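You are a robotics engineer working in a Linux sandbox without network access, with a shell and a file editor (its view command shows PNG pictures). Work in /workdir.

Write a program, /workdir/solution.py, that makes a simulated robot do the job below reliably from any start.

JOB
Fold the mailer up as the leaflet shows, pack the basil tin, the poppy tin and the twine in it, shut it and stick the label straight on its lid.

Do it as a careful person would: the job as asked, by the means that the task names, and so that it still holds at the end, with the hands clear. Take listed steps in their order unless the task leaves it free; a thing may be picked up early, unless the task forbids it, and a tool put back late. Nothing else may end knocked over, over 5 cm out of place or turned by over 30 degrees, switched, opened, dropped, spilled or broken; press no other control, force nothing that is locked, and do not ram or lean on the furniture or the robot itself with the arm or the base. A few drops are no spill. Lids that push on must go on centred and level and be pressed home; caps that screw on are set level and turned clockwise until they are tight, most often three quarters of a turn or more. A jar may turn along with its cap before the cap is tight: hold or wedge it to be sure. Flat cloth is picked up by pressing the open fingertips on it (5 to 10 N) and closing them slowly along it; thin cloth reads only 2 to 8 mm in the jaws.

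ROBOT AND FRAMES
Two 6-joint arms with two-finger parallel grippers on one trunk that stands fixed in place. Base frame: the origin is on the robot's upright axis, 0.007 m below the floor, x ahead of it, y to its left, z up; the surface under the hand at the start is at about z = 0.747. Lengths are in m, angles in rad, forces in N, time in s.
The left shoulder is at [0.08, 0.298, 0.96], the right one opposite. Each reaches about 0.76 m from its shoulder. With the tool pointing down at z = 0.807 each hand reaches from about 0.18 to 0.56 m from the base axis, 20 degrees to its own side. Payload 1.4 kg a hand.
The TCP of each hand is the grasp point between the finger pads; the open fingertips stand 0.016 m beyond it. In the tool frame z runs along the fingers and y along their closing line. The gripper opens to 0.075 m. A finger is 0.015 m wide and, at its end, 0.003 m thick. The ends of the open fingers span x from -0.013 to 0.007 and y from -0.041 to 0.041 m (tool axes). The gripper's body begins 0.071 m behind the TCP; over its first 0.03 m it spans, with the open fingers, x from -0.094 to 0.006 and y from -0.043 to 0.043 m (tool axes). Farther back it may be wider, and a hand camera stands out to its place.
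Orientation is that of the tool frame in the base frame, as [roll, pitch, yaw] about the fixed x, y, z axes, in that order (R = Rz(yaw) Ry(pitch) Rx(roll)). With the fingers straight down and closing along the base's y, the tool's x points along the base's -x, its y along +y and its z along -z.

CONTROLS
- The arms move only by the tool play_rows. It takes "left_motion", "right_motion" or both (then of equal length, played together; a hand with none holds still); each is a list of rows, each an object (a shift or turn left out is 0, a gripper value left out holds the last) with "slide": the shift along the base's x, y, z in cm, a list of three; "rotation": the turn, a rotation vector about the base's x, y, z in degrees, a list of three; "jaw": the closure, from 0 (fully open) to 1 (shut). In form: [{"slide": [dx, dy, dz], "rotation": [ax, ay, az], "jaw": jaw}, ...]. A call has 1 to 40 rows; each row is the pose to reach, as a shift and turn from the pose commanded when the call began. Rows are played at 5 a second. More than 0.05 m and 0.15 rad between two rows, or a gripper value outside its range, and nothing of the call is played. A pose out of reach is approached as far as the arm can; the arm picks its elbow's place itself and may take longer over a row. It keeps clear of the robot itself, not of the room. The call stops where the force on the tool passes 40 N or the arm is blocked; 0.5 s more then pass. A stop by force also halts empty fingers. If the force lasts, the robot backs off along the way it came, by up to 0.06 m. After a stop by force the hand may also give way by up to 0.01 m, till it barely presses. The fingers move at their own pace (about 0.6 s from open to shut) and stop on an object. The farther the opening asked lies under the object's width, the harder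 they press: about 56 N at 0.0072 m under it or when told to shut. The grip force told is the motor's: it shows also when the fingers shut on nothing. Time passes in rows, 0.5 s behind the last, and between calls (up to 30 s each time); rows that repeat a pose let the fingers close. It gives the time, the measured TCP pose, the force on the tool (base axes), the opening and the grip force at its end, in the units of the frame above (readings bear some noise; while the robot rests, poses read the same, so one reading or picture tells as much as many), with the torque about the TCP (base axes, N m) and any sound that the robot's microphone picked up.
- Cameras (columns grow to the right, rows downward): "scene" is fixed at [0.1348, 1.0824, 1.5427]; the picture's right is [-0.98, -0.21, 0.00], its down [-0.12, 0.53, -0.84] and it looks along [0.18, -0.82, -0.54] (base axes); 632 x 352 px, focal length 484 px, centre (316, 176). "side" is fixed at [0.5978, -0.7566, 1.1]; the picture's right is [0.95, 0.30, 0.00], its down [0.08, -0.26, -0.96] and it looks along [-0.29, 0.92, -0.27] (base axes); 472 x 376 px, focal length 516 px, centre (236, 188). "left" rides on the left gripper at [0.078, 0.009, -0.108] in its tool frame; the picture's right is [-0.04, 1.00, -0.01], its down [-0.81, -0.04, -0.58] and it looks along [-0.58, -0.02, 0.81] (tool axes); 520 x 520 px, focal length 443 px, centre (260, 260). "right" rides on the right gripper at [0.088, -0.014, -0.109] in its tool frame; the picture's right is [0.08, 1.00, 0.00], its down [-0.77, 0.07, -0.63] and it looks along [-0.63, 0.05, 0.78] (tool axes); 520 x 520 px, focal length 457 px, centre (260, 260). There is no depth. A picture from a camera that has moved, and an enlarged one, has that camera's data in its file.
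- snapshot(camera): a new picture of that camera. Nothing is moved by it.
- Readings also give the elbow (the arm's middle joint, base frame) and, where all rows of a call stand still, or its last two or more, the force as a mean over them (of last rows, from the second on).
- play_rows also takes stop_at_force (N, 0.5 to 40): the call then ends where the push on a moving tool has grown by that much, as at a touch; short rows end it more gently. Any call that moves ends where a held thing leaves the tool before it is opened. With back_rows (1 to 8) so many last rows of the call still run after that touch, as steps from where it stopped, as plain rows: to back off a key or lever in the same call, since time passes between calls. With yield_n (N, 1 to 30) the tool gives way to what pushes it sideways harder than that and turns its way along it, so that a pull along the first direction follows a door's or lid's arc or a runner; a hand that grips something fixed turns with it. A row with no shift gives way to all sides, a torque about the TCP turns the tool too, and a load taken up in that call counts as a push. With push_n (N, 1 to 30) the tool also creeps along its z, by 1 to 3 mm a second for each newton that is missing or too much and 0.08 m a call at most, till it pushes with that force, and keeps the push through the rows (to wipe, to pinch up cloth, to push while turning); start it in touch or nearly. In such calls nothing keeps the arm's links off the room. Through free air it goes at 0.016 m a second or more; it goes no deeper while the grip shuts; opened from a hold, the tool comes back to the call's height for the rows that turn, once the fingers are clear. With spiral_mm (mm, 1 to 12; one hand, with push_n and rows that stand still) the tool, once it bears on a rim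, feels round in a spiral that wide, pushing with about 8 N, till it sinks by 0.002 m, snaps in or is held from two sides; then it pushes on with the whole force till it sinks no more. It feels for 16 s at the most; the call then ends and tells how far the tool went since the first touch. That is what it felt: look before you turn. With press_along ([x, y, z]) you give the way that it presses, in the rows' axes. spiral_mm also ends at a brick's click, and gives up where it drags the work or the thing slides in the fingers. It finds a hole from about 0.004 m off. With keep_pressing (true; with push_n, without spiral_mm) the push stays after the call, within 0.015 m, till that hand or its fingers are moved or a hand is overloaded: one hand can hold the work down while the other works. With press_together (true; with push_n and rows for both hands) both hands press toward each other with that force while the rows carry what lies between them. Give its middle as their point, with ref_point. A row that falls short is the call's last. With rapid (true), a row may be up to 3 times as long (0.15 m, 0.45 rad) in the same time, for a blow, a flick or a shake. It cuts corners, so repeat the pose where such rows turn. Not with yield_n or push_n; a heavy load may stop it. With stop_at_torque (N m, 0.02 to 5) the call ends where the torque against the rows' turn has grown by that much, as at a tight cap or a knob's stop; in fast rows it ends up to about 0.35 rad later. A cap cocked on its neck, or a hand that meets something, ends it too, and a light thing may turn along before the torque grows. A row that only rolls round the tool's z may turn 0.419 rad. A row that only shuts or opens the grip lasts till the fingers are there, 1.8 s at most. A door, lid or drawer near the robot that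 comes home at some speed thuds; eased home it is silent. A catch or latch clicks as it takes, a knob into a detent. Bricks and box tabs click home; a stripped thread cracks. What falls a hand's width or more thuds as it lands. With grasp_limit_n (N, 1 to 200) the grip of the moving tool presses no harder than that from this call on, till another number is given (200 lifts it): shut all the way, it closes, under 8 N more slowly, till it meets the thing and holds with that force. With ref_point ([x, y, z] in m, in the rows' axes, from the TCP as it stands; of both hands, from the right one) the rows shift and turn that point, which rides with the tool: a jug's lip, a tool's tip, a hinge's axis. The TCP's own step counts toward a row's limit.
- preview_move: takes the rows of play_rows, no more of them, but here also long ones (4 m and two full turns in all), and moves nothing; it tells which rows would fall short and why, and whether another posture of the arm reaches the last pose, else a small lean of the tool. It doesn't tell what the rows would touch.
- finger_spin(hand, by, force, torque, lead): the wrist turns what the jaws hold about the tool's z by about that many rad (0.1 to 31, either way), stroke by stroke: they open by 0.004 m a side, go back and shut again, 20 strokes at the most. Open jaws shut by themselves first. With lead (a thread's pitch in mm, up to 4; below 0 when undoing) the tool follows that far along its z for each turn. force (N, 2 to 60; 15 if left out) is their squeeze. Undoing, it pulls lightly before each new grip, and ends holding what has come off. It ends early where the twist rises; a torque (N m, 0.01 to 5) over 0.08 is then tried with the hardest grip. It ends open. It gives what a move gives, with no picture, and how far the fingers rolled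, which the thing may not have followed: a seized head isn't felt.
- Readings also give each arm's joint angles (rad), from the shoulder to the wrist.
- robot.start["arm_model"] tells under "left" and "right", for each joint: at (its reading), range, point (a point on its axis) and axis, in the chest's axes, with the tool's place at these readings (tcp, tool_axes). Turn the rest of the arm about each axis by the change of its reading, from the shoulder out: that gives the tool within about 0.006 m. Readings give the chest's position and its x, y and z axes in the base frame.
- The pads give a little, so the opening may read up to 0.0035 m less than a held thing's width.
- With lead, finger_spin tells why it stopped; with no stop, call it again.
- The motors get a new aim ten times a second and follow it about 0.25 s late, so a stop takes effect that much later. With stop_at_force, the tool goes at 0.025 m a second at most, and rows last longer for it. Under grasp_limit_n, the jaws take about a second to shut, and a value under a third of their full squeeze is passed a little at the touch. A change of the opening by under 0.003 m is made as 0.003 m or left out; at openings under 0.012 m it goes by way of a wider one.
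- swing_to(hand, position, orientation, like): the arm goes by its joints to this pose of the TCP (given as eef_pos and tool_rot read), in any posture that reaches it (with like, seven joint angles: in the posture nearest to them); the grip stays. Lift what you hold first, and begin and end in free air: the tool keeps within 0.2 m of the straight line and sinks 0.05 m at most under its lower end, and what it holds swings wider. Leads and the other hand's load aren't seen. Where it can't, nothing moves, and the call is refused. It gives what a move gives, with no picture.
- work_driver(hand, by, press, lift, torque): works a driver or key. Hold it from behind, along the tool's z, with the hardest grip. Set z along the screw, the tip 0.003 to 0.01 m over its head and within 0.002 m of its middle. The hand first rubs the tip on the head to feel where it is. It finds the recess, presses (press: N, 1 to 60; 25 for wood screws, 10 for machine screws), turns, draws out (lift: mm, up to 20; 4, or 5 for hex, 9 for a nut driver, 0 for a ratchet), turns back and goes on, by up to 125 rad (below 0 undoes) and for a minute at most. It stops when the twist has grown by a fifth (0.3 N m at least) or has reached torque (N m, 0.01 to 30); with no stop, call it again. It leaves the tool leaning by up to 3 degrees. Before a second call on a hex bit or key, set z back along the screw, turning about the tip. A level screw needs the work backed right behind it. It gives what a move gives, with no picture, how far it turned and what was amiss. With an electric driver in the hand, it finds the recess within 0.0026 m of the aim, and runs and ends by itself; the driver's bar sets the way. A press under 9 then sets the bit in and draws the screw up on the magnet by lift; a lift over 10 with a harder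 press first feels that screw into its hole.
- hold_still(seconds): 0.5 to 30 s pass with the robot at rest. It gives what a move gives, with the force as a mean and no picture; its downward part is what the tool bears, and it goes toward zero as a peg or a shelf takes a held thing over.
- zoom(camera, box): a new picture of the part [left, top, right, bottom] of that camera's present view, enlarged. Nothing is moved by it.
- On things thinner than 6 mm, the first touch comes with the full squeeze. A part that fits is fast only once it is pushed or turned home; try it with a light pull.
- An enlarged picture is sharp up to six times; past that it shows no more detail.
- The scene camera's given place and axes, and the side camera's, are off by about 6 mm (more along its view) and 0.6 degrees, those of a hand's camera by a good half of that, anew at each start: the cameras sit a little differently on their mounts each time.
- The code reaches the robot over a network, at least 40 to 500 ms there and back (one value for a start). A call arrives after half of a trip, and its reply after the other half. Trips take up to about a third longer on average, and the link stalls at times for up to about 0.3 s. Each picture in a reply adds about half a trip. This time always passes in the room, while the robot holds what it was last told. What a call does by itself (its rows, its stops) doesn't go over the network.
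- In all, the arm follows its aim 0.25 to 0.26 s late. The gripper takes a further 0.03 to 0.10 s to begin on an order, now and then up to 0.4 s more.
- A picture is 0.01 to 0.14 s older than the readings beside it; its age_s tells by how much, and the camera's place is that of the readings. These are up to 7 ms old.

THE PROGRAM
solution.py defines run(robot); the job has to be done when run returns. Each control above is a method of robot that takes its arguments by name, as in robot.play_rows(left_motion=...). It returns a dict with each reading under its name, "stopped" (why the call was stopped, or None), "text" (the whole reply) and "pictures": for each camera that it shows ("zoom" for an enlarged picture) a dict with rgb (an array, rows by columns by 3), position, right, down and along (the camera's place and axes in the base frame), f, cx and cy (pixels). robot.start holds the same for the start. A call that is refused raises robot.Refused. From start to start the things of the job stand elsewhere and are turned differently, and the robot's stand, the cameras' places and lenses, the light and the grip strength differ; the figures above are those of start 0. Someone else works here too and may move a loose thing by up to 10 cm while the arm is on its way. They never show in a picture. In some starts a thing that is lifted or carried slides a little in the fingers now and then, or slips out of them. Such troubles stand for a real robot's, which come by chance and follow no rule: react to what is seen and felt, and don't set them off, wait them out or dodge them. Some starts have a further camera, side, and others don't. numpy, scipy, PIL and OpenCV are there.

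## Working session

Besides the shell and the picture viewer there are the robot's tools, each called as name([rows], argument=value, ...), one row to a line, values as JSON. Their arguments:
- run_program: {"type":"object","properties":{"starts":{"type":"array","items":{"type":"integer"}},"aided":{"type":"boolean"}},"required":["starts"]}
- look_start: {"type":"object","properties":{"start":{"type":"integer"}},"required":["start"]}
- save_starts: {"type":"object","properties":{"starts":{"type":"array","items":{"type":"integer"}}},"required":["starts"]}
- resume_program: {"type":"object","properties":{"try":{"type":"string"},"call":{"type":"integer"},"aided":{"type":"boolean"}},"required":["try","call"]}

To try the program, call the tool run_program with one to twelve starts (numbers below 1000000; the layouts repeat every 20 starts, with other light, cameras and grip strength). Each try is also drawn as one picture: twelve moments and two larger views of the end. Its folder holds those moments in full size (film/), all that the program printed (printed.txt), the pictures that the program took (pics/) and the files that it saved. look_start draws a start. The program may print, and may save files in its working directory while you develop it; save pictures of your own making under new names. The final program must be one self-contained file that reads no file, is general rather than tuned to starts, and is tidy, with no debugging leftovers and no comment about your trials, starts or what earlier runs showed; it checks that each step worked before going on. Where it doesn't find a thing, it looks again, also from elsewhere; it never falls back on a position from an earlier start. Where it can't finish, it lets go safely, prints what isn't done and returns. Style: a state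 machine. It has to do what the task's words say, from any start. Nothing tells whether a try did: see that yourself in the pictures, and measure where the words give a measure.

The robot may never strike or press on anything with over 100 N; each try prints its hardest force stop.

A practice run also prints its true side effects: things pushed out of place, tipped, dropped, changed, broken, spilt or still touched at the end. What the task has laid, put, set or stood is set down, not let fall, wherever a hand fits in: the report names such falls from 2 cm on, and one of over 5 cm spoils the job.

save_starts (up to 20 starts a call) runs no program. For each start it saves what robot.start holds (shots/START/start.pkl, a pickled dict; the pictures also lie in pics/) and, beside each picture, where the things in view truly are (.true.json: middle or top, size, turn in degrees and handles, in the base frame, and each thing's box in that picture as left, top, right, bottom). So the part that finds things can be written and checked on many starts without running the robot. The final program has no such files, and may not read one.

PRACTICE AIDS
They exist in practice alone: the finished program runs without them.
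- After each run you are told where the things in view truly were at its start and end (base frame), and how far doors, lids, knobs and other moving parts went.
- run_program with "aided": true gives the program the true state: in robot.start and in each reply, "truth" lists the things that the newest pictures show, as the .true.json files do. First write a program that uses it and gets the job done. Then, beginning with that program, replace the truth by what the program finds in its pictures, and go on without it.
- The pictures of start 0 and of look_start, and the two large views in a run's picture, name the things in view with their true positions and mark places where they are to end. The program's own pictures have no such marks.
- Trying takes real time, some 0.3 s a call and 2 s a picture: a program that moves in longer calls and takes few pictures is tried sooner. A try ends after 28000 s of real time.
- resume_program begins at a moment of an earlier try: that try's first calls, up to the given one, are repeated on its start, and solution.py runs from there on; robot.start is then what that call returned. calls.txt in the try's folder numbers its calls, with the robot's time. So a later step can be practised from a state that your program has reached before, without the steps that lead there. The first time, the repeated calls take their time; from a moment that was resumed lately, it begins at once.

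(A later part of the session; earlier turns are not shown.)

```bash
cd /workdir && cat src/b_model.py src/c_vision.py src/cc_shape.py
```

```text
# ------------------------------------------------------- the mailer's shape
# Mailer frame: origin in the middle of the floor panel, x toward the lid, y to the left; mm.

CARD = 3.0


def mirrored(half):
    return half + [(x, -y) for x, y in half[::-1] if y]


def mailer_panels():
    """Each panel's parent, a point and the axis of its crease, and its outline in the flat blank."""
    panels = {
        "floor": (None, 54 * X, Y, mirrored([(-54, 103.3), (54, 103.3)])),
        "front": ("floor", -54 * X, Y, mirrored([(-97.7, 0), (-99.2, 5.5), (-103.2, 9.5), (-108.7, 11),
                                                  (-108.7, 101.6), (-54, 101.6)])),
        "back": ("floor", 54 * X, -Y, mirrored([(54, 101.6), (109.5, 101.6)])),
        "lid": ("back", 108.8 * X, -Y, mirrored([(109.5, 93.6), (214.5, 93.6)])),
        "flap": ("lid", 213 * X, -Y, mirrored([(214.5, 88.4), (241.5, 88.4), (249.9, 86.7), (257.1, 82),
                                               (261.8, 74.8), (263.5, 66.4)])),
    }
    ear = [(57.3, 101.6), (57.3, 146.3), (62.3, 151.3), (90.8, 151.3), (105.2, 126.5), (106.8, 101.6)]
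    wing = [(111.8, 93.6), (113.2, 100), (117.5, 108.5), (124, 116.5), (133, 124), (144, 131.8), (156.3, 139.3),
            (191.7, 139.3), (207.8, 93.6)]
    for side, s in (("left", 1), ("right", -1)):
        for name, parent, crease, outline in (
                ("front ear", "front", 100, [(-x, y) for x, y in ear]),
                ("back ear", "back", 100, ear),
                ("outer", "floor", 103.3, [(-55.5, 103.3), (-55.5, 159.8), (55.5, 159.8), (55.5, 103.3)]),
                ("top", side + " outer", 158.3, [(-51.5, 159.8), (-51.5, 165.1), (51.5, 165.1), (51.5, 159.8)]),
                ("inner", side + " top", 165.1, [(-51.5, 165.1), (-48.8, 219.3), (48.8, 219.3), (51.5, 165.1)]),
                ("wing", "lid", 92.3, wing)):
            panels[f"{side} {name}"] = (parent, s * crease * Y, s * X, [(x, s * y) for x, y in outline])
    return panels


PANELS = mailer_panels()


def panel_poses(folds):
    """Pose of each panel in the mailer frame, from the fold angles in degrees; the floor's is its tipping back."""
    poses = {}
    for name, (parent, point, axis, _) in PANELS.items():
        poses[name] = poses.get(parent, np.eye(4)) @ hinge(point, axis, folds.get(name, 0))
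    return poses


def within(outline, points):
    """Which of the points lie inside the polygon."""
    x, y = points[..., 0], points[..., 1]
    inside = np.zeros(x.shape, bool)
    for (x0, y0), (x1, y1) in zip(outline, np.roll(outline, -1, 0)):
        if y0 != y1:
            inside ^= ((y0 > y) != (y1 > y)) & (x < x0 + (y - y0) * (x1 - x0) / (y1 - y0))
    return inside


def on_blank(points):
    return np.any([within(panel[3], points) for panel in PANELS.values()], axis=0)


def rim(outline, step):
    """Points along a polygon, with their outward normals."""
    points, normals = [], []
    corners = np.c_[np.array(outline, float), np.zeros(len(outline))]
    for a, b in zip(corners, np.roll(corners, -1, 0)):
        count = max(1, round(np.linalg.norm(b - a) / step))
        normal = unit(np.cross(b - a, Z))
        if within(outline, (a + b) / 2 + 0.1 * normal):
            normal = -normal
        points += [a + (b - a) * (k + 0.5) / count for k in range(count)]
        normals += [normal] * count
    return np.array(points), np.array(normals)


def panel_rims(step):
    """Points along all the panels' rims: with their outward normals, their panels' numbers and whether the card is cut there."""
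    parts = []
    for number, panel in enumerate(PANELS.values()):
        points, normals = rim(panel[3], step)
        joined = on_blank(points + 0.5 * normals) | on_blank(points + 3 * normals)
        parts.append((points, normals, np.full(len(points), number), ~joined))
    return [np.concatenate(column) for column in zip(*parts)]


def surface(outline, step):
    """Points that cover a polygon."""
    low, high = np.min(outline, 0), np.max(outline, 0)
    grid = np.array([(x, y, 0) for x, y in product(*map(np.arange, low + step / 2, high, (step, step)))])
    return np.vstack([grid[within(outline, grid)], rim(outline, step)[0]])


SURFACES = {name: surface(panel[3], 6) for name, panel in PANELS.items()}


def card_points(mailer, folds):
    return np.vstack([apply(mailer @ T, SURFACES[name]) for name, T in panel_poses(folds).items()])

# ------------------------------------------------------------------ vision

class Picture:
    def __init__(self, data, card_green=0.3):
        self.card_green = card_green
        self.rgb = np.asarray(data["rgb"], np.uint8)
        axes = Rotation.from_matrix(np.array([data["right"], data["down"], data["along"]]).T).as_matrix()
        self.told = pose(1000 * np.asarray(data["position"]), axes)
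        self.pose = self.told
        self.f, self.centre = data["f"], vec(data["cx"], data["cy"]) - 0.5
        self.size = vec(*self.rgb.shape[1::-1])

    def project(self, points, camera=None):
        local = apply(inv(self.pose if camera is None else camera), points)
        return self.centre + self.f * local[..., :2] / np.maximum(local[..., 2:], 5.0)

    def rays(self, pixels):
        flat = (np.asarray(pixels, float) - self.centre) / self.f
        return np.concatenate([flat, np.ones_like(flat[..., :1])], -1) @ self.pose[:3, :3].T

    def on_level(self, pixels, height):
        rays = self.rays(pixels)
        return self.pose[:3, 3] + rays * (height - self.pose[2, 3]) / np.minimum(rays[..., 2:], -1e-3)

    def holds(self, pixels, border=2):
        return np.all((pixels > border) & (pixels < self.size - 1 - border), axis=-1)

    def hidden(self, points, balls, margin=8):
        """Which of the points lie behind any of the balls."""
        rays, middles = points - self.pose[:3, 3], balls[0] - self.pose[:3, 3]
        along = unit(rays) @ middles.T
        nearest = np.clip(along, 0, np.linalg.norm(rays, axis=1, keepdims=True))
        return np.any(np.sum(middles ** 2, 1) + nearest * (nearest - 2 * along) < (balls[1] + margin) ** 2, axis=1)

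    def smooth(self, sigma):
        return cv2.GaussianBlur(self.rgb.astype(np.float32), (0, 0), sigma)


def sample(image, pixels):
    """Interpolated values of an image on a two-dimensional array of pixels."""
    pixels = np.clip(pixels, -1e4, 1e4).astype(np.float32)
    return cv2.remap(image, pixels[..., 0], pixels[..., 1], cv2.INTER_LINEAR, borderMode=cv2.BORDER_REPLICATE)


def greenness(rgb):
    return np.log((rgb[..., 1] + 8) / (rgb[..., 0] + 8))


def card_mask(picture):
    green = greenness(picture.smooth(1.2)) > picture.card_green - 0.19
    return cv2.morphologyEx(green.astype(np.uint8), cv2.MORPH_OPEN, np.ones((3, 3), np.uint8))


def peak_offsets(scores, index):
    """Sub-sample place of the given peak in each row."""
    index = np.clip(index, 1, scores.shape[1] - 2)
    a, b, c = (scores[np.arange(len(index)), index + k] for k in (-1, 0, 1))
    return index + np.clip(0.5 * (a - c) / np.minimum(a - 2 * b + c, -1e-6), -1, 1)


def card_outline(picture):
    """Pixels where card borders on the lighter table, with the outward normals."""
    mask = card_mask(picture)
    contours = [c[:, 0].astype(float) for c in cv2.findContours(mask, cv2.RETR_EXTERNAL, cv2.CHAIN_APPROX_NONE)[0]
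                if cv2.contourArea(c) > 150]
    if not contours:
        return np.zeros((0, 2)), np.zeros((0, 2))
    along = np.concatenate([np.roll(c, -4, 0) - np.roll(c, 4, 0) for c in contours])[::3]
    pixels = np.concatenate(contours)[::3]
    normals = unit(along[:, ::-1] * (-1, 1) + 1e-9)
    steps = np.arange(-4, 10.1, 0.5)
    red = sample(picture.smooth(0.7)[..., 0], pixels[:, None] + steps[:, None] * normals[:, None])
    rise = np.gradient(red, axis=1)
    best = rise[:, :-5].argmax(1)
    found = pixels + normals * (steps[0] + 0.5 * peak_offsets(rise, best))[:, None]
    lighter = red[np.arange(len(best)), best + 5] > 1.3 * red[:, :3].mean(1) + 10
    keep = lighter & picture.holds(pixels, 5) & picture.holds(found, 4)
    return found[keep], normals[keep]


FINE_RIMS = panel_rims(1.0)
BLANK_RIM = [column[FINE_RIMS[3]] for column in FINE_RIMS[:2]]


def match_blank(picture, outline, camera, reach):
    """Pairs outline pixels with points of the flat blank; the camera's pose is in the mailer frame."""
    pixels, normals = outline
    points, outward = BLANK_RIM
    facing = np.sum((camera[:3, 3] - points) * outward, 1) > 0
    points = points + np.where(facing, -CARD / 2, CARD / 2)[:, None] * Z
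    at = picture.project(points, camera)
    along = picture.project(points + np.cross(Z, outward), camera) - at
    across = unit(along[:, ::-1] * (-1, 1) + 1e-9)
    gap, index = cKDTree(np.c_[at, 1.5 * reach * across]).query(np.c_[pixels, 1.5 * reach * normals])
    keep = gap < reach
    return points[index[keep]], pixels[keep], across[index[keep]]


def gauss_newton(misfit, x, spread, rounds, soft=1.0):
    """Robust least squares with a prior of the given spread about zero. Gives the values and their covariance."""
    x = np.array(x, float)
    for _ in range(rounds):
        r = misfit(x)
        J = np.array([(misfit(x + 1e-3 * step) - r) / 1e-3 for step in np.diag(spread)]).T
        weighted = J.T / (1 + (r / soft) ** 2)
        information = weighted @ J + np.eye(len(x))
        x -= spread * np.linalg.solve(information, weighted @ r + x / spread)
    return x, np.linalg.inv(information) * np.outer(spread, spread)


def sight_blank(picture, guess, shift=15.0, turn=0.06):
    """The camera's pose in the mailer frame and the matches that bear it out, from a picture of the flat blank."""
    outline = card_outline(picture)
    if len(outline[0]) < 30:
        return None
    x, spread = np.zeros(6), np.repeat([shift, turn], 3)
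    for reach in (90, 70, 50, 35, 25, 15, 10, 6, 4):
        points, pixels, normals = match_blank(picture, outline, guess @ nudge(x), reach)
        if len(points) < 30:
            return None
        x, covariance = gauss_newton(
            lambda v: np.sum((picture.project(points, guess @ nudge(v)) - pixels) * normals, 1) / (reach / 4),
            x, spread, 2, 0.7)
    return guess @ nudge(x), covariance, (points, pixels, normals), len(points) / len(outline[0])


def card_green_at(picture, mailer):
    """How green this camera shows the card, from where the flat blank is expected."""
    grid = np.stack(np.meshgrid(np.arange(-100, 260, 6.0), np.arange(-210, 210, 6.0), 0.0), -1).reshape(-1, 3)
    pixels = picture.project(apply(mailer, grid[on_blank(grid)]))
    pixels = pixels[picture.holds(pixels)]
    return np.percentile(sample(greenness(picture.smooth(1.5)), pixels[None]), 75) if len(pixels) else 0.3


def find_blank(picture, height):
    """Rough pose of the flat blank on the table, and how well it matches (0 to 1)."""
    cell = 5.0
    ys, xs = np.meshgrid(np.arange(-800, 800, cell), np.arange(-150, 1100, cell))
    pixels = picture.project(np.stack([xs, ys, np.full_like(xs, height)], -1))
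    green = sample(greenness(picture.smooth(1.0)), pixels)
    v, u = np.meshgrid(*[np.arange(-290, 291, cell)] * 2)
    best = (-1.0, None)
    for yaw in range(-48, 49, 3):
        shape = on_blank(np.stack([u, v, 0 * u], -1) @ rot(Z, yaw))
        around = cv2.dilate(shape.astype(np.uint8), np.ones((11, 11), np.uint8)).astype(bool)
        kernel = (shape / shape.sum() - (around & ~shape) / (around & ~shape).sum()).astype(np.float32)
        _, score, _, (column, row) = cv2.minMaxLoc(cv2.matchTemplate(green, kernel, cv2.TM_CCORR))
        if score > best[0]:
            best = (score, pose((xs[row, 0] + 290, ys[0, column] + 290, height), rot(Z, yaw)))
    return best[1], best[0]


def finger_edges(picture, mount, gap):
    """Points on the fingers' outer edges and ends (tip frame), the pixels where they show, and the normals there."""
    points, outward = [], []
    for s in (1, -1):
        for z in np.r_[-3:-26:-2, -31:-56:-3]:
            points.append((6.5, s * (gap / 2 + np.interp(-z, (0, 27.3, 69), (1.6, 6.45, 23.7))), z))
            outward.append((0, s, 0.18 if z > -27 else 0.41))
        points += [(6.5, s * (gap / 2 + 0.6), 0)] * 3
        outward += [(0, 0, 1)] * 3
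    points, outward = np.array(points), np.array(outward)
    at = picture.project(points, mount)
    along = picture.project(points + np.cross(X, outward), mount) - at
    normals = unit(along[:, ::-1] * (-1, 1))
    green = picture.smooth(0.8)[..., 1]
    shifts = np.stack(np.meshgrid(*[np.arange(-28, 29.0)] * 2), -1).reshape(-1, 1, 2)
    for finger in np.split(np.arange(len(at)), 2 if gap > 10 else 1):
        rise = np.log(sample(green, at[finger] + shifts + 2 * normals[finger]) + 8) - np.log(
            sample(green, at[finger] + shifts - 2 * normals[finger]) + 8)
        at[finger] += shifts[np.tanh(rise / 0.4).sum(1).argmax()]
    steps = np.arange(-4, 4.1, 0.5)
    rise = np.gradient(sample(green, at[:, None] + steps[:, None] * normals[:, None]), axis=1)
    found = at + normals * (steps[0] + 0.5 * peak_offsets(rise, rise.argmax(1)))[:, None]
    keep = (rise.max(1) > 2) & picture.holds(found, 6)
    return points[keep], found[keep], normals[keep]


# ------------------------------------------------ the folded mailer in view

OUTLINES = [np.c_[panel[3], np.zeros(len(panel[3]))] for panel in PANELS.values()]
RIM_POINTS, RIM_NORMALS, RIM_PANELS, RIM_CUT = panel_rims(5.0)
BLANK_CORNER = vec(-112, -222)
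PANEL_MAP = sum((number + 1) * within(panel[3], np.indices((380, 445)).transpose(1, 2, 0) + BLANK_CORNER + 0.43)
                for number, panel in enumerate(PANELS.values())) - 1


def panel_frames(mailer, folds):
    return mailer @ np.array(list(panel_poses(folds).values()))


def carry(frames, points, weight=1):
    """Each point, or with no weight each direction, by its own frame."""
    return np.einsum("nij,nj->ni", frames[:, :3, :3], points) + weight * frames[:, :3, 3]


def fill(mask, pixels):
    cv2.fillPoly(mask, [np.round(8 * np.clip(pixels, -4000, 4000)).astype(np.int32)], 1, shift=3)


def disc(radius):
    return cv2.getStructuringElement(cv2.MORPH_ELLIPSE, (2 * radius + 1,) * 2)


def arm_mask(picture, arms):
    """Where the arms may show in a picture."""
    mask = np.zeros(picture.rgb.shape[:2], np.uint8)
    for arm in arms:
        middles, radii = arm.balls(arm.q, arm.gap)
        pixels, depths = picture.project(middles), apply(inv(picture.pose), middles)[:, 2]
        across = apply(inv(arm.tip), middles)[:, 1]
        for finger in (radii == 0) & (depths > 20) & (across > 0), (radii == 0) & (depths > 20) & (across < 0):
            if finger.sum() > 2:
                fill(mask, cv2.convexHull(pixels[finger].astype(np.float32))[:, 0])
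        for k in np.flatnonzero((radii > 0) & (depths > radii + 15) & picture.holds(pixels, -300)):
            cv2.circle(mask, pixels[k].astype(int).tolist(), int(1.15 * picture.f * radii[k] / depths[k]), 1, -1)
    return cv2.dilate(mask, disc(6))


class CardView:
    """What a picture shows of the card: its green faces, and its brown cut edges as thin lines across them."""

    def __init__(self, picture, arms):
        self.picture, self.eye, self.free = picture, picture.pose[:3, 3], 1 - arm_mask(picture, arms).astype(np.float32)
        green = (greenness(picture.smooth(0.9)) - picture.card_green + 0.19).astype(np.float32)
        self.green = np.clip(green, -0.25, 0.4)
        self.faces = np.clip(green / 0.1, -self.free, 1)
        lines = cv2.morphologyEx(self.green, cv2.MORPH_BLACKHAT, disc(5))
        self.lines = (np.clip(cv2.GaussianBlur(lines, (0, 0), 1.2) / 0.2, 0, 1) - 0.3) * self.free

    def near_faces(self, frames):
        """For each panel, the way from its middle plane to the face that the camera sees."""
        return CARD / 2 * np.sign(np.sum((self.eye - frames[:, :3, 3]) * frames[:, :3, 2], 1, keepdims=True)) * Z

    def silhouette(self, frames):
        mask = np.zeros(self.green.shape, np.uint8)
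        for frame, outline, face in zip(frames, OUTLINES, self.near_faces(frames)):
            fill(mask, self.picture.project(apply(frame, outline + face)))
        return mask

    def in_sight(self, frames, points):
        local = (np.vstack([self.eye, points]) - frames[:, None, :3, 3]) @ frames[:, :3, :3]
        eye, local = local[:, :1], local[:, 1:]
        panel, index = np.nonzero(local[..., 2] * np.sign(eye[..., 2]) < -1)
        a, b = eye[panel, 0], local[panel, index]
        cells = (a + (b - a) * a[:, 2:] / (a - b)[:, 2:])[:, :2] - BLANK_CORNER
        behind = PANEL_MAP[tuple(np.clip(cells, 0, vec(*PANEL_MAP.shape) - 1).astype(int).T)] == panel
        return np.bincount(index[behind], minlength=len(points)) == 0

    def rims(self, frames, points):
        """The rims' pixels, their outward normals and lengths there, how wide their cut faces show, and which are in view."""
        own, normals = frames[RIM_PANELS], RIM_NORMALS
        places = carry(own, points)
        pixels = self.picture.project(places)
        along, out, thick = (self.picture.project(places + carry(own, way, 0)) - pixels
                             for way in (np.cross(Z, normals), normals, CARD * Z + 0 * normals))
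        across = unit(along[:, ::-1] * (-1, 1) + 1e-9)
        across *= np.where(np.sum(across * out, 1, keepdims=True) < 0, -1, 1)
        facing = RIM_CUT & (np.sum((self.eye - places) * carry(own, normals, 0), 1) > 0)
        seen = self.picture.holds(pixels, 4) & self.in_sight(frames, places)
        return pixels, across, 5 * np.linalg.norm(along, axis=1), facing * np.abs(np.sum(thick * across, 1)), seen

    def score(self, frames):
        """How many pixels bear a shape out, less those that speak against it."""
        pixels, _, lengths, widths, seen = self.rims(frames, RIM_POINTS)
        lines = np.sum(sample(self.lines, pixels[None])[0] * lengths * np.minimum(widths, 3) * seen)
        return self.faces.sum(where=self.silhouette(frames).view(bool)) + 2 * lines

    def matches(self, frames, reach):
        """Rim points at which the green should end, with the pixels where it does; and how many were looked for."""
        points = RIM_POINTS + self.near_faces(frames)[RIM_PANELS]
        pixels, across, lengths, widths, seen = self.rims(frames, points)
        outermost = sample(self.silhouette(frames), (pixels + 4 * across)[None])[0] == 0
        wanted = seen & (outermost | (widths > 2)) & (sample(self.free, pixels[None])[0] == 1) & (lengths > 2)
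        steps = np.arange(-reach, reach + 1.0)
        probes = pixels[:, None] + steps[:, None] * across[:, None]
        drop = -np.gradient(sample(self.green, probes), axis=1) * sample(self.free, probes)
        best = np.argmax(np.sqrt(drop.clip(0)) * (1 - 0.6 * (steps / reach) ** 2), axis=1)
        found = pixels + across * (peak_offsets(drop, best) - reach)[:, None]
        keep = wanted & (drop[np.arange(len(best)), best] > 0.035)
        return RIM_PANELS[keep], points[keep], found[keep], across[keep] * np.where(RIM_CUT[keep], 1, 0.5)[:, None], wanted.sum()


def refine_shape(views, mailer, folds, loose, reaches):
    """Fits the mailer's place and folds to the edges near where they are expected; each camera may be a little off."""
    def shape(v):
        return mailer @ pose((*v[:2], 0), rot(Z, v[2])), dict(zip(folds, np.add(list(folds.values()), v[3:20])))

    def misfit(v):
        frames = panel_frames(*shape(v))
        return np.concatenate([
            np.sum((view.picture.project(carry(frames[panels], points) + shift) - found) * across, 1)
            for view, (panels, points, found, across, _), shift in zip(views, matches, v[20:].reshape(-1, 3))]) / (1.5 + reach / 3)

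    spread = np.r_[30, 30, 10, [0.2] + [8 if name in loose else 2.5 for name in folds][1:], [1.2] * 3 * len(views)]
    x = 0 * spread
    for reach in reaches:
        frames = panel_frames(*shape(x))
        matches = [view.matches(pose(shift) @ frames, reach) for view, shift in zip(views, x[20:].reshape(-1, 3))]
        x, _ = gauss_newton(misfit, x, spread, 2, 0.6)
    shifts = [pose(shift) for shift in x[20:].reshape(-1, 3)]
    return *shape(x), shifts, np.sum(np.abs(misfit(x)) < 0.8) / max(60, sum(match[-1] for match in matches))


def fit_shape(views, mailer, folds, loose):
    """The place and folds that agree best with the views, their score, and the share of the edges that were found."""
    def score(mailer, folds):
        frames = panel_frames(mailer, folds)
        return sum(view.score(shift @ frames) for view, shift in zip(views, shifts))

    shifts = [np.eye(4)] * len(views)
    for step in 16, 8, 4:
        moves = [pose(s * step * way) for s, way in product((1, -1), (X, Y))] + [pose(R=rot(Z, s * step / 2.5)) for s in (1, -1)]
        for _ in range(10):
            before, mailer = mailer, max([mailer] + [mailer @ move for move in moves], key=lambda T: score(T, folds))
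            if mailer is before:
                break
    for reaches in (12, 6), (8, 5):
        for name in loose:
            angles = (0, folds["back"]) if name == "floor" else range(-48 if "ear" in name else 0, 115, 4)
            best = max([folds[name], *angles], key=lambda a: score(mailer, {**folds, name: a}) - min(80, 4 * abs(a - folds[name])))
            folds = {**folds, name: best}
        mailer, folds, shifts, share = refine_shape(views, mailer, folds, loose, reaches)
    return mailer, folds, score(mailer, folds), share
```

```bash
cd /workdir && cat src/e_site.py src/f_job.py
```

```text
# ------------------------------------------------------------ hand placing

class Site:
    """Hand poses about a frame, written for the left hand and mirrored for the right one."""

    def __init__(self, frame, arm):
        self.frame, self.mirror = frame, vec(1, arm.sign, 1)

    def __call__(self, point, attitude, gap=0.0, finger=None):
        """Waypoint with the fingertips' middle at the point, or the tip of the finger that lies toward `finger`."""
        R = pointing(*(self.mirror * way for way in attitude))
        aside = 0 if finger is None else np.sign(R[:, 1] @ (self.mirror * finger)) * gap / 2
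        return self.frame @ pose(self.mirror * point - aside * R[:, 1], R), gap

    def force(self, *newtons):
        return (self.frame[:3, :3] @ (self.mirror * newtons),)


def lean(ahead, inward, camera):
    """Attitude of fingers that point down, leaning by so many degrees ahead and toward the other arm."""
    return vec(np.tan(np.radians(ahead)), -np.tan(np.radians(inward)), -1), camera


def bulge(attitude, way, length):
    """How far the shut fingers stand out from their tips' middle in a direction, over so much of their length."""
    outline = [(x, y * (1.6 + 0.18 * back), -back) for back in (0, length) for x in (6.5, -7 - back) for y in (1, -1)]
    return (np.array(outline) @ pointing(*attitude).T @ way).max()


def bearing(degrees):
    """Camera side that is turned outward from the robot's side by so much."""
    return rot(Z, -degrees) @ -X


def box_distance(points, low, high):
    beyond = np.maximum(np.subtract(low, points), np.subtract(points, high))
    return np.linalg.norm(np.maximum(beyond, 0), axis=-1) + np.minimum(beyond.max(-1), 0)


def feeder_distance(label, points):
    """Distance from the feeder, and from the end of the label that stands out over it."""
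    local = apply(inv(label), points)
    return np.minimum(box_distance(local, (-20, -61, -99), (101, 61, 2)), box_distance(local, (-43, -31, -2), (0, 31, 2)))


def zone_distance(zones, point):
    """Distance along the table from the nearest of the zones, each given by points that span it."""
    return -max(cv2.pointPolygonTest(cv2.convexHull(zone[:, :2].astype(np.float32)), point[:2].tolist(), True)
                for zone in zones)


def swung(panel, degrees, point):
    """Where a point of the flat blank gets to when its panel alone is folded."""
    return apply(hinge(*PANELS[panel][1:3], degrees), point)


class Good:
    """A tin or the twine: an upright drum."""

    def __init__(self, top, radius):
        self.top, self.radius = top, radius

    def distance(self, points):
        return np.maximum(np.hypot(*(points - self.top).T[:2]) - self.radius, points[:, 2] - self.top[2])


class Workplace(Body):
    """What is known of the things on the table, and moves that keep clear of them."""

    def __init__(self, robot):
        super().__init__(robot)
        self.mailer, self.folds, self.feeder, self.goods = None, dict.fromkeys(PANELS, 0.0), None, {}

    @property
    def table(self):
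        return self.mailer[2, 3] - CARD / 2

    def other(self, arm):
        return self.left if arm is self.right else self.right

    def site(self, arm, offset=0 * Z):
        return Site(pose(offset) @ self.mailer @ pose(1.0 * Z), arm)

    def rest(self, arm):
        return pose((250, arm.sign * 430, 985), pointing((0.1, 0.1 * arm.sign, -1), (-1, -0.6 * arm.sign, 0))), OPEN

    def gauge(self, arm, *ignored):
        """A function that tells how much room (mm) the arm has at given joint angles and gap."""
        card, idle = cKDTree(card_points(self.mailer, self.folds)), self.other(arm)
        middles, sizes = idle.balls(idle.q, idle.gap)
        obstacles = {"card": lambda points: card.query(points, distance_upper_bound=90)[0] - CARD,
                     "stand": lambda points: box_distance(points, (-200, -440, 0), (170, 440, 850)),
                     "arm": lambda points: (cdist(points, middles) - sizes).min(1) - 15,
                     **{name: good.distance for name, good in self.goods.items()}}
        if self.feeder is not None:
            obstacles["feeder"] = lambda points: feeder_distance(self.feeder, points)

        def room(q, gap):
            points, radii = arm.balls(q, gap)
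            distances = [distance(points) for name, distance in obstacles.items() if name not in ignored]
            return (np.array(distances + [points[:, 2] - self.table + 20 * (radii == 0)]) - radii).min()

        return room

    def ease(self, arm, waypoints, room):
        """The least room at these waypoints, with the joints' stops counted in; below zero they can't be used."""
        joints = [(arm.joints_for(tip), gap) for tip, gap in waypoints]
        return min(min(200 * (arm.chain.margin(q) - 0.05), room(q, gap)) for q, gap in joints)

    def travel(self, arm, waypoint, speed=200):
        """Takes a hand through free air, by the shortest of a few routes that keeps clear of everything."""
        (goal, gap), room = waypoint, self.gauge(arm)
        if np.allclose(goal, arm.goal) and gap == arm.gap_aim:
            return

        def detours(tip):
            ways = -70 * tip[:3, 2], 70 * Z, 150 * Z - 40 * X, vec(-20, 110 * arm.sign, 70)
            return [[]] + [[arm.joints_for(T)] for T in (pose(way) @ tip for way in ways) if arm.margin(T) > 0]

        ends = [arm.joints_near(arm.goal), arm.joints_near(goal)]
        middles = [[], [arm.joints_for(self.rest(arm)[0])]]
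        routes = [np.array(ends[:1] + sum(stops, []) + ends[1:])
                  for stops in product(detours(arm.goal), middles, detours(goal))]
        first, last, best = room(ends[0], arm.gap), room(ends[1], gap), (-np.inf, None)
        for stops in sorted(routes, key=lambda route: np.abs(np.diff(route, axis=0)).sum()):
            joints = np.vstack([np.linspace(a, b, 2 + int(np.abs((b - a) * (2, 2, 1.5, 1, 1, 1)).max() / 0.11))[1:]
                                for a, b in zip(stops, stops[1:])])
            gaps, steps = np.linspace(arm.gap_aim, gap, len(joints) + 1)[1:], np.arange(len(joints))
            wanted = np.minimum(first + 2 * steps, last + 2 * steps[::-1]).clip(max=20) - 2
            spare = min(room(q, g) - least for q, g, least in zip(joints, gaps, wanted))
            if spare > best[0] + 1:
                best = spare, [(arm.tip_at(q, 0, arm.errors), g) for q, g in zip(joints[:-1], gaps)]
            if spare >= 0:
                break
        self.trace(f'{arm.side} travel spare {best[0]:.0f} ends {first:.0f} {last:.0f}', best[0] < 0 or last < 2)
        if best[0] < -14:
            raise Trouble(f"the {arm.side} hand has no free way to {goal[:3, 3].round()}")
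        self.move({arm: best[1] + [waypoint]}, speed)

    def view(self, arm, point, distance, turned=0):
        """Takes a picture of a point from above, with the camera's bearing as near to the given one as there is room."""
        room, options = self.gauge(arm), []
        toward = unit((arm.chain.base - point) * (1, 1, 0))
        for slant, side in product((10, 22, 35, 48), (0, 45, -45, 90, -90)):
            up = Z * np.cos(np.radians(slant)) + toward * np.sin(np.radians(slant))
            R = pointing(-up, rot(Z, -arm.sign * side) @ toward) @ rot(Y, 24)
            waypoint = pose(point + distance * up - R @ (85, 0, -124), R), arm.gap_aim if arm.carrying else OPEN
            options.append((min(15, self.ease(arm, [waypoint], room)) - slant / 10 - abs(side - turned) / 45, waypoint))
        self.travel(arm, max(options, key=lambda option: option[0])[1])
        return self.look(arm)


# ---------------------------------------------------------- finding things

# Views of the blank: fingertip place, lean ahead and inward, camera bearing, gap.
CALIBRATION_VIEWS = [((30, 80, 170), 10, 0, 0, OPEN), ((40, 90, 130), 0, 0, 0, 0), ((30, 130, 80), 0, 45, 70, 0),
                     ((60, 130, 70), 10, 35, -40, OPEN), ((0, 120, 70), 0, 0, -60, 0), ((-40, 110, 60), 0, 0, 90, 0),
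                     ((-40, 40, 70), 25, 20, 40, 0), ((130, 100, 80), 35, 10, 20, 0), ((150, 90, 90), 0, 15, 120, 0),
                     ((40, 110, 80), -25, 35, 120, 0)]
GOODS = "basil tin", "poppy tin", "twine"


class Seeing(Workplace):
    def clear_view(self):
        """Takes the hands to where they hide least of the table from the scene camera."""
        table = np.array(list(product(range(220, 620, 30), range(-260, 320, 30), [742])))

        def waiting(arm):
            places = [hinge(arm.chain.base, Z, arm.sign * degrees) @ self.rest(arm)[0] for degrees in (0, 45, -70)]
            return min(places, key=lambda T: self.scene_view.hidden(table, arm.balls(arm.joints_for(T), OPEN)).sum())

        self.move({arm: [self.rest(arm), waiting(arm)] for arm in self.arms}, 200)

    def find_mailer(self):
        self.clear_view()
        self.mailer, score = find_blank(self.overview(), 742.0)
        picture = self.overview(apply(self.mailer, 1.15 * BLANK_RIM[0]))
        picture.card_green = self.card_green["scene"] = card_green_at(picture, self.mailer)
        camera, _, (points, pixels, normals), share = sight_blank(picture, inv(self.mailer) @ picture.pose, 30, 0.03)

        def level(v):
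            return self.mailer @ pose(v[:3], rotvec(v[3] * Z))

        def misfit(v):
            return np.sum((picture.project(apply(level(v), points), picture.told @ nudge(v[4:])) - pixels) * normals, 1)

        spread = np.r_[50, 50, 15, 0.2, [4] * 3, [0.007] * 3]
        v, _ = gauss_newton(misfit, np.zeros(10), spread, 3, 100)
        v, _ = gauss_newton(misfit, v, spread, 3)
        self.mailer, self.scene_error = level(v), nudge(v[4:])
        self.trace(f'scene {score:.2f} {share:.2f} {len(points)}')

    def calibrate(self, arm, views):
        """Learns the errors of an arm's readings from pictures of the flat blank."""
        out = []
        for point, ahead, inward, side, gap in views:
            waypoint = self.site(arm)(point, lean(ahead, inward, bearing(side)), gap)
            if self.ease(arm, [waypoint], self.gauge(arm)) < 8:
                out += ['-']
                continue
            self.travel(arm, waypoint)
            picture = self.look(arm)
            if not arm.sights:
                picture.card_green = self.card_green[arm.side] = card_green_at(picture, self.mailer)
            if len(arm.fingers) < 4:
                arm.fingers.append(finger_edges(picture, arm.mount @ nudge(arm.errors[arm.MOUNT]), arm.gap))
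            sight = sight_blank(picture, inv(self.mailer) @ picture.pose)
            if sight and sight[3] > 0.5:
                points, pixels, normals = sight[2]
                arm.add_sight((apply(self.mailer, points), pixels, normals), self.mailer @ sight[0])
                arm.calibrate()
            out += ['%.1f' % apart(self.mailer @ sight[0] @ inv(arm.mount @ nudge(arm.errors[arm.MOUNT])), arm.tip)[0] if sight and sight[3] > 0.5 else 'x']
        self.trace(arm.side[0] + ' cal ' + ' '.join(out))

    def find_things(self, attempt):
        self.find_mailer()
        self.travel(self.left, self.rest(self.left))
        for arm, find in (self.right, self.find_feeder), (self.left, self.find_goods):
            self.calibrate(arm, CALIBRATION_VIEWS[:2])
            find()
            self.calibrate(arm, CALIBRATION_VIEWS[2:8])
            self.travel(arm, self.rest(arm))

    def outlook(self, arm):
        return self.site(arm)((-45, 150, 185), lean(12, 8, Y), OPEN)

    def survey(self):
        """Measures the mailer's place and folds; hands that hold nothing go where they see it well."""
        for arm in sorted(self.arms, key=lambda arm: -self.ease(arm, [self.outlook(arm)], self.gauge(arm))):
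            if not arm.push.any() and not arm.carrying:
                self.travel(arm, self.outlook(arm))
        self.measure([self.look(arm) for arm in self.arms])

    def find_feeder(self):
        for place in (170, -280, 74), (50, -380, 74), (280, -380, 74):
            self.spot_label(self.view(self.right, self.mailer[:3, 3] + place, 380))
            if self.feeder is not None:
                return
        raise Trouble("the label is not to be seen")

    def find_goods(self, names=GOODS):
        for place in (150, 290, 0), (-20, 300, 0), (300, 330, 0), (120, 440, 0):
            self.spot_goods(self.view(self.left, self.mailer[:3, 3] + place, 430))
            if all(name in self.goods for name in names):
                return
        raise Trouble("not to be seen: " + ", ".join(name for name in names if name not in self.goods))
```

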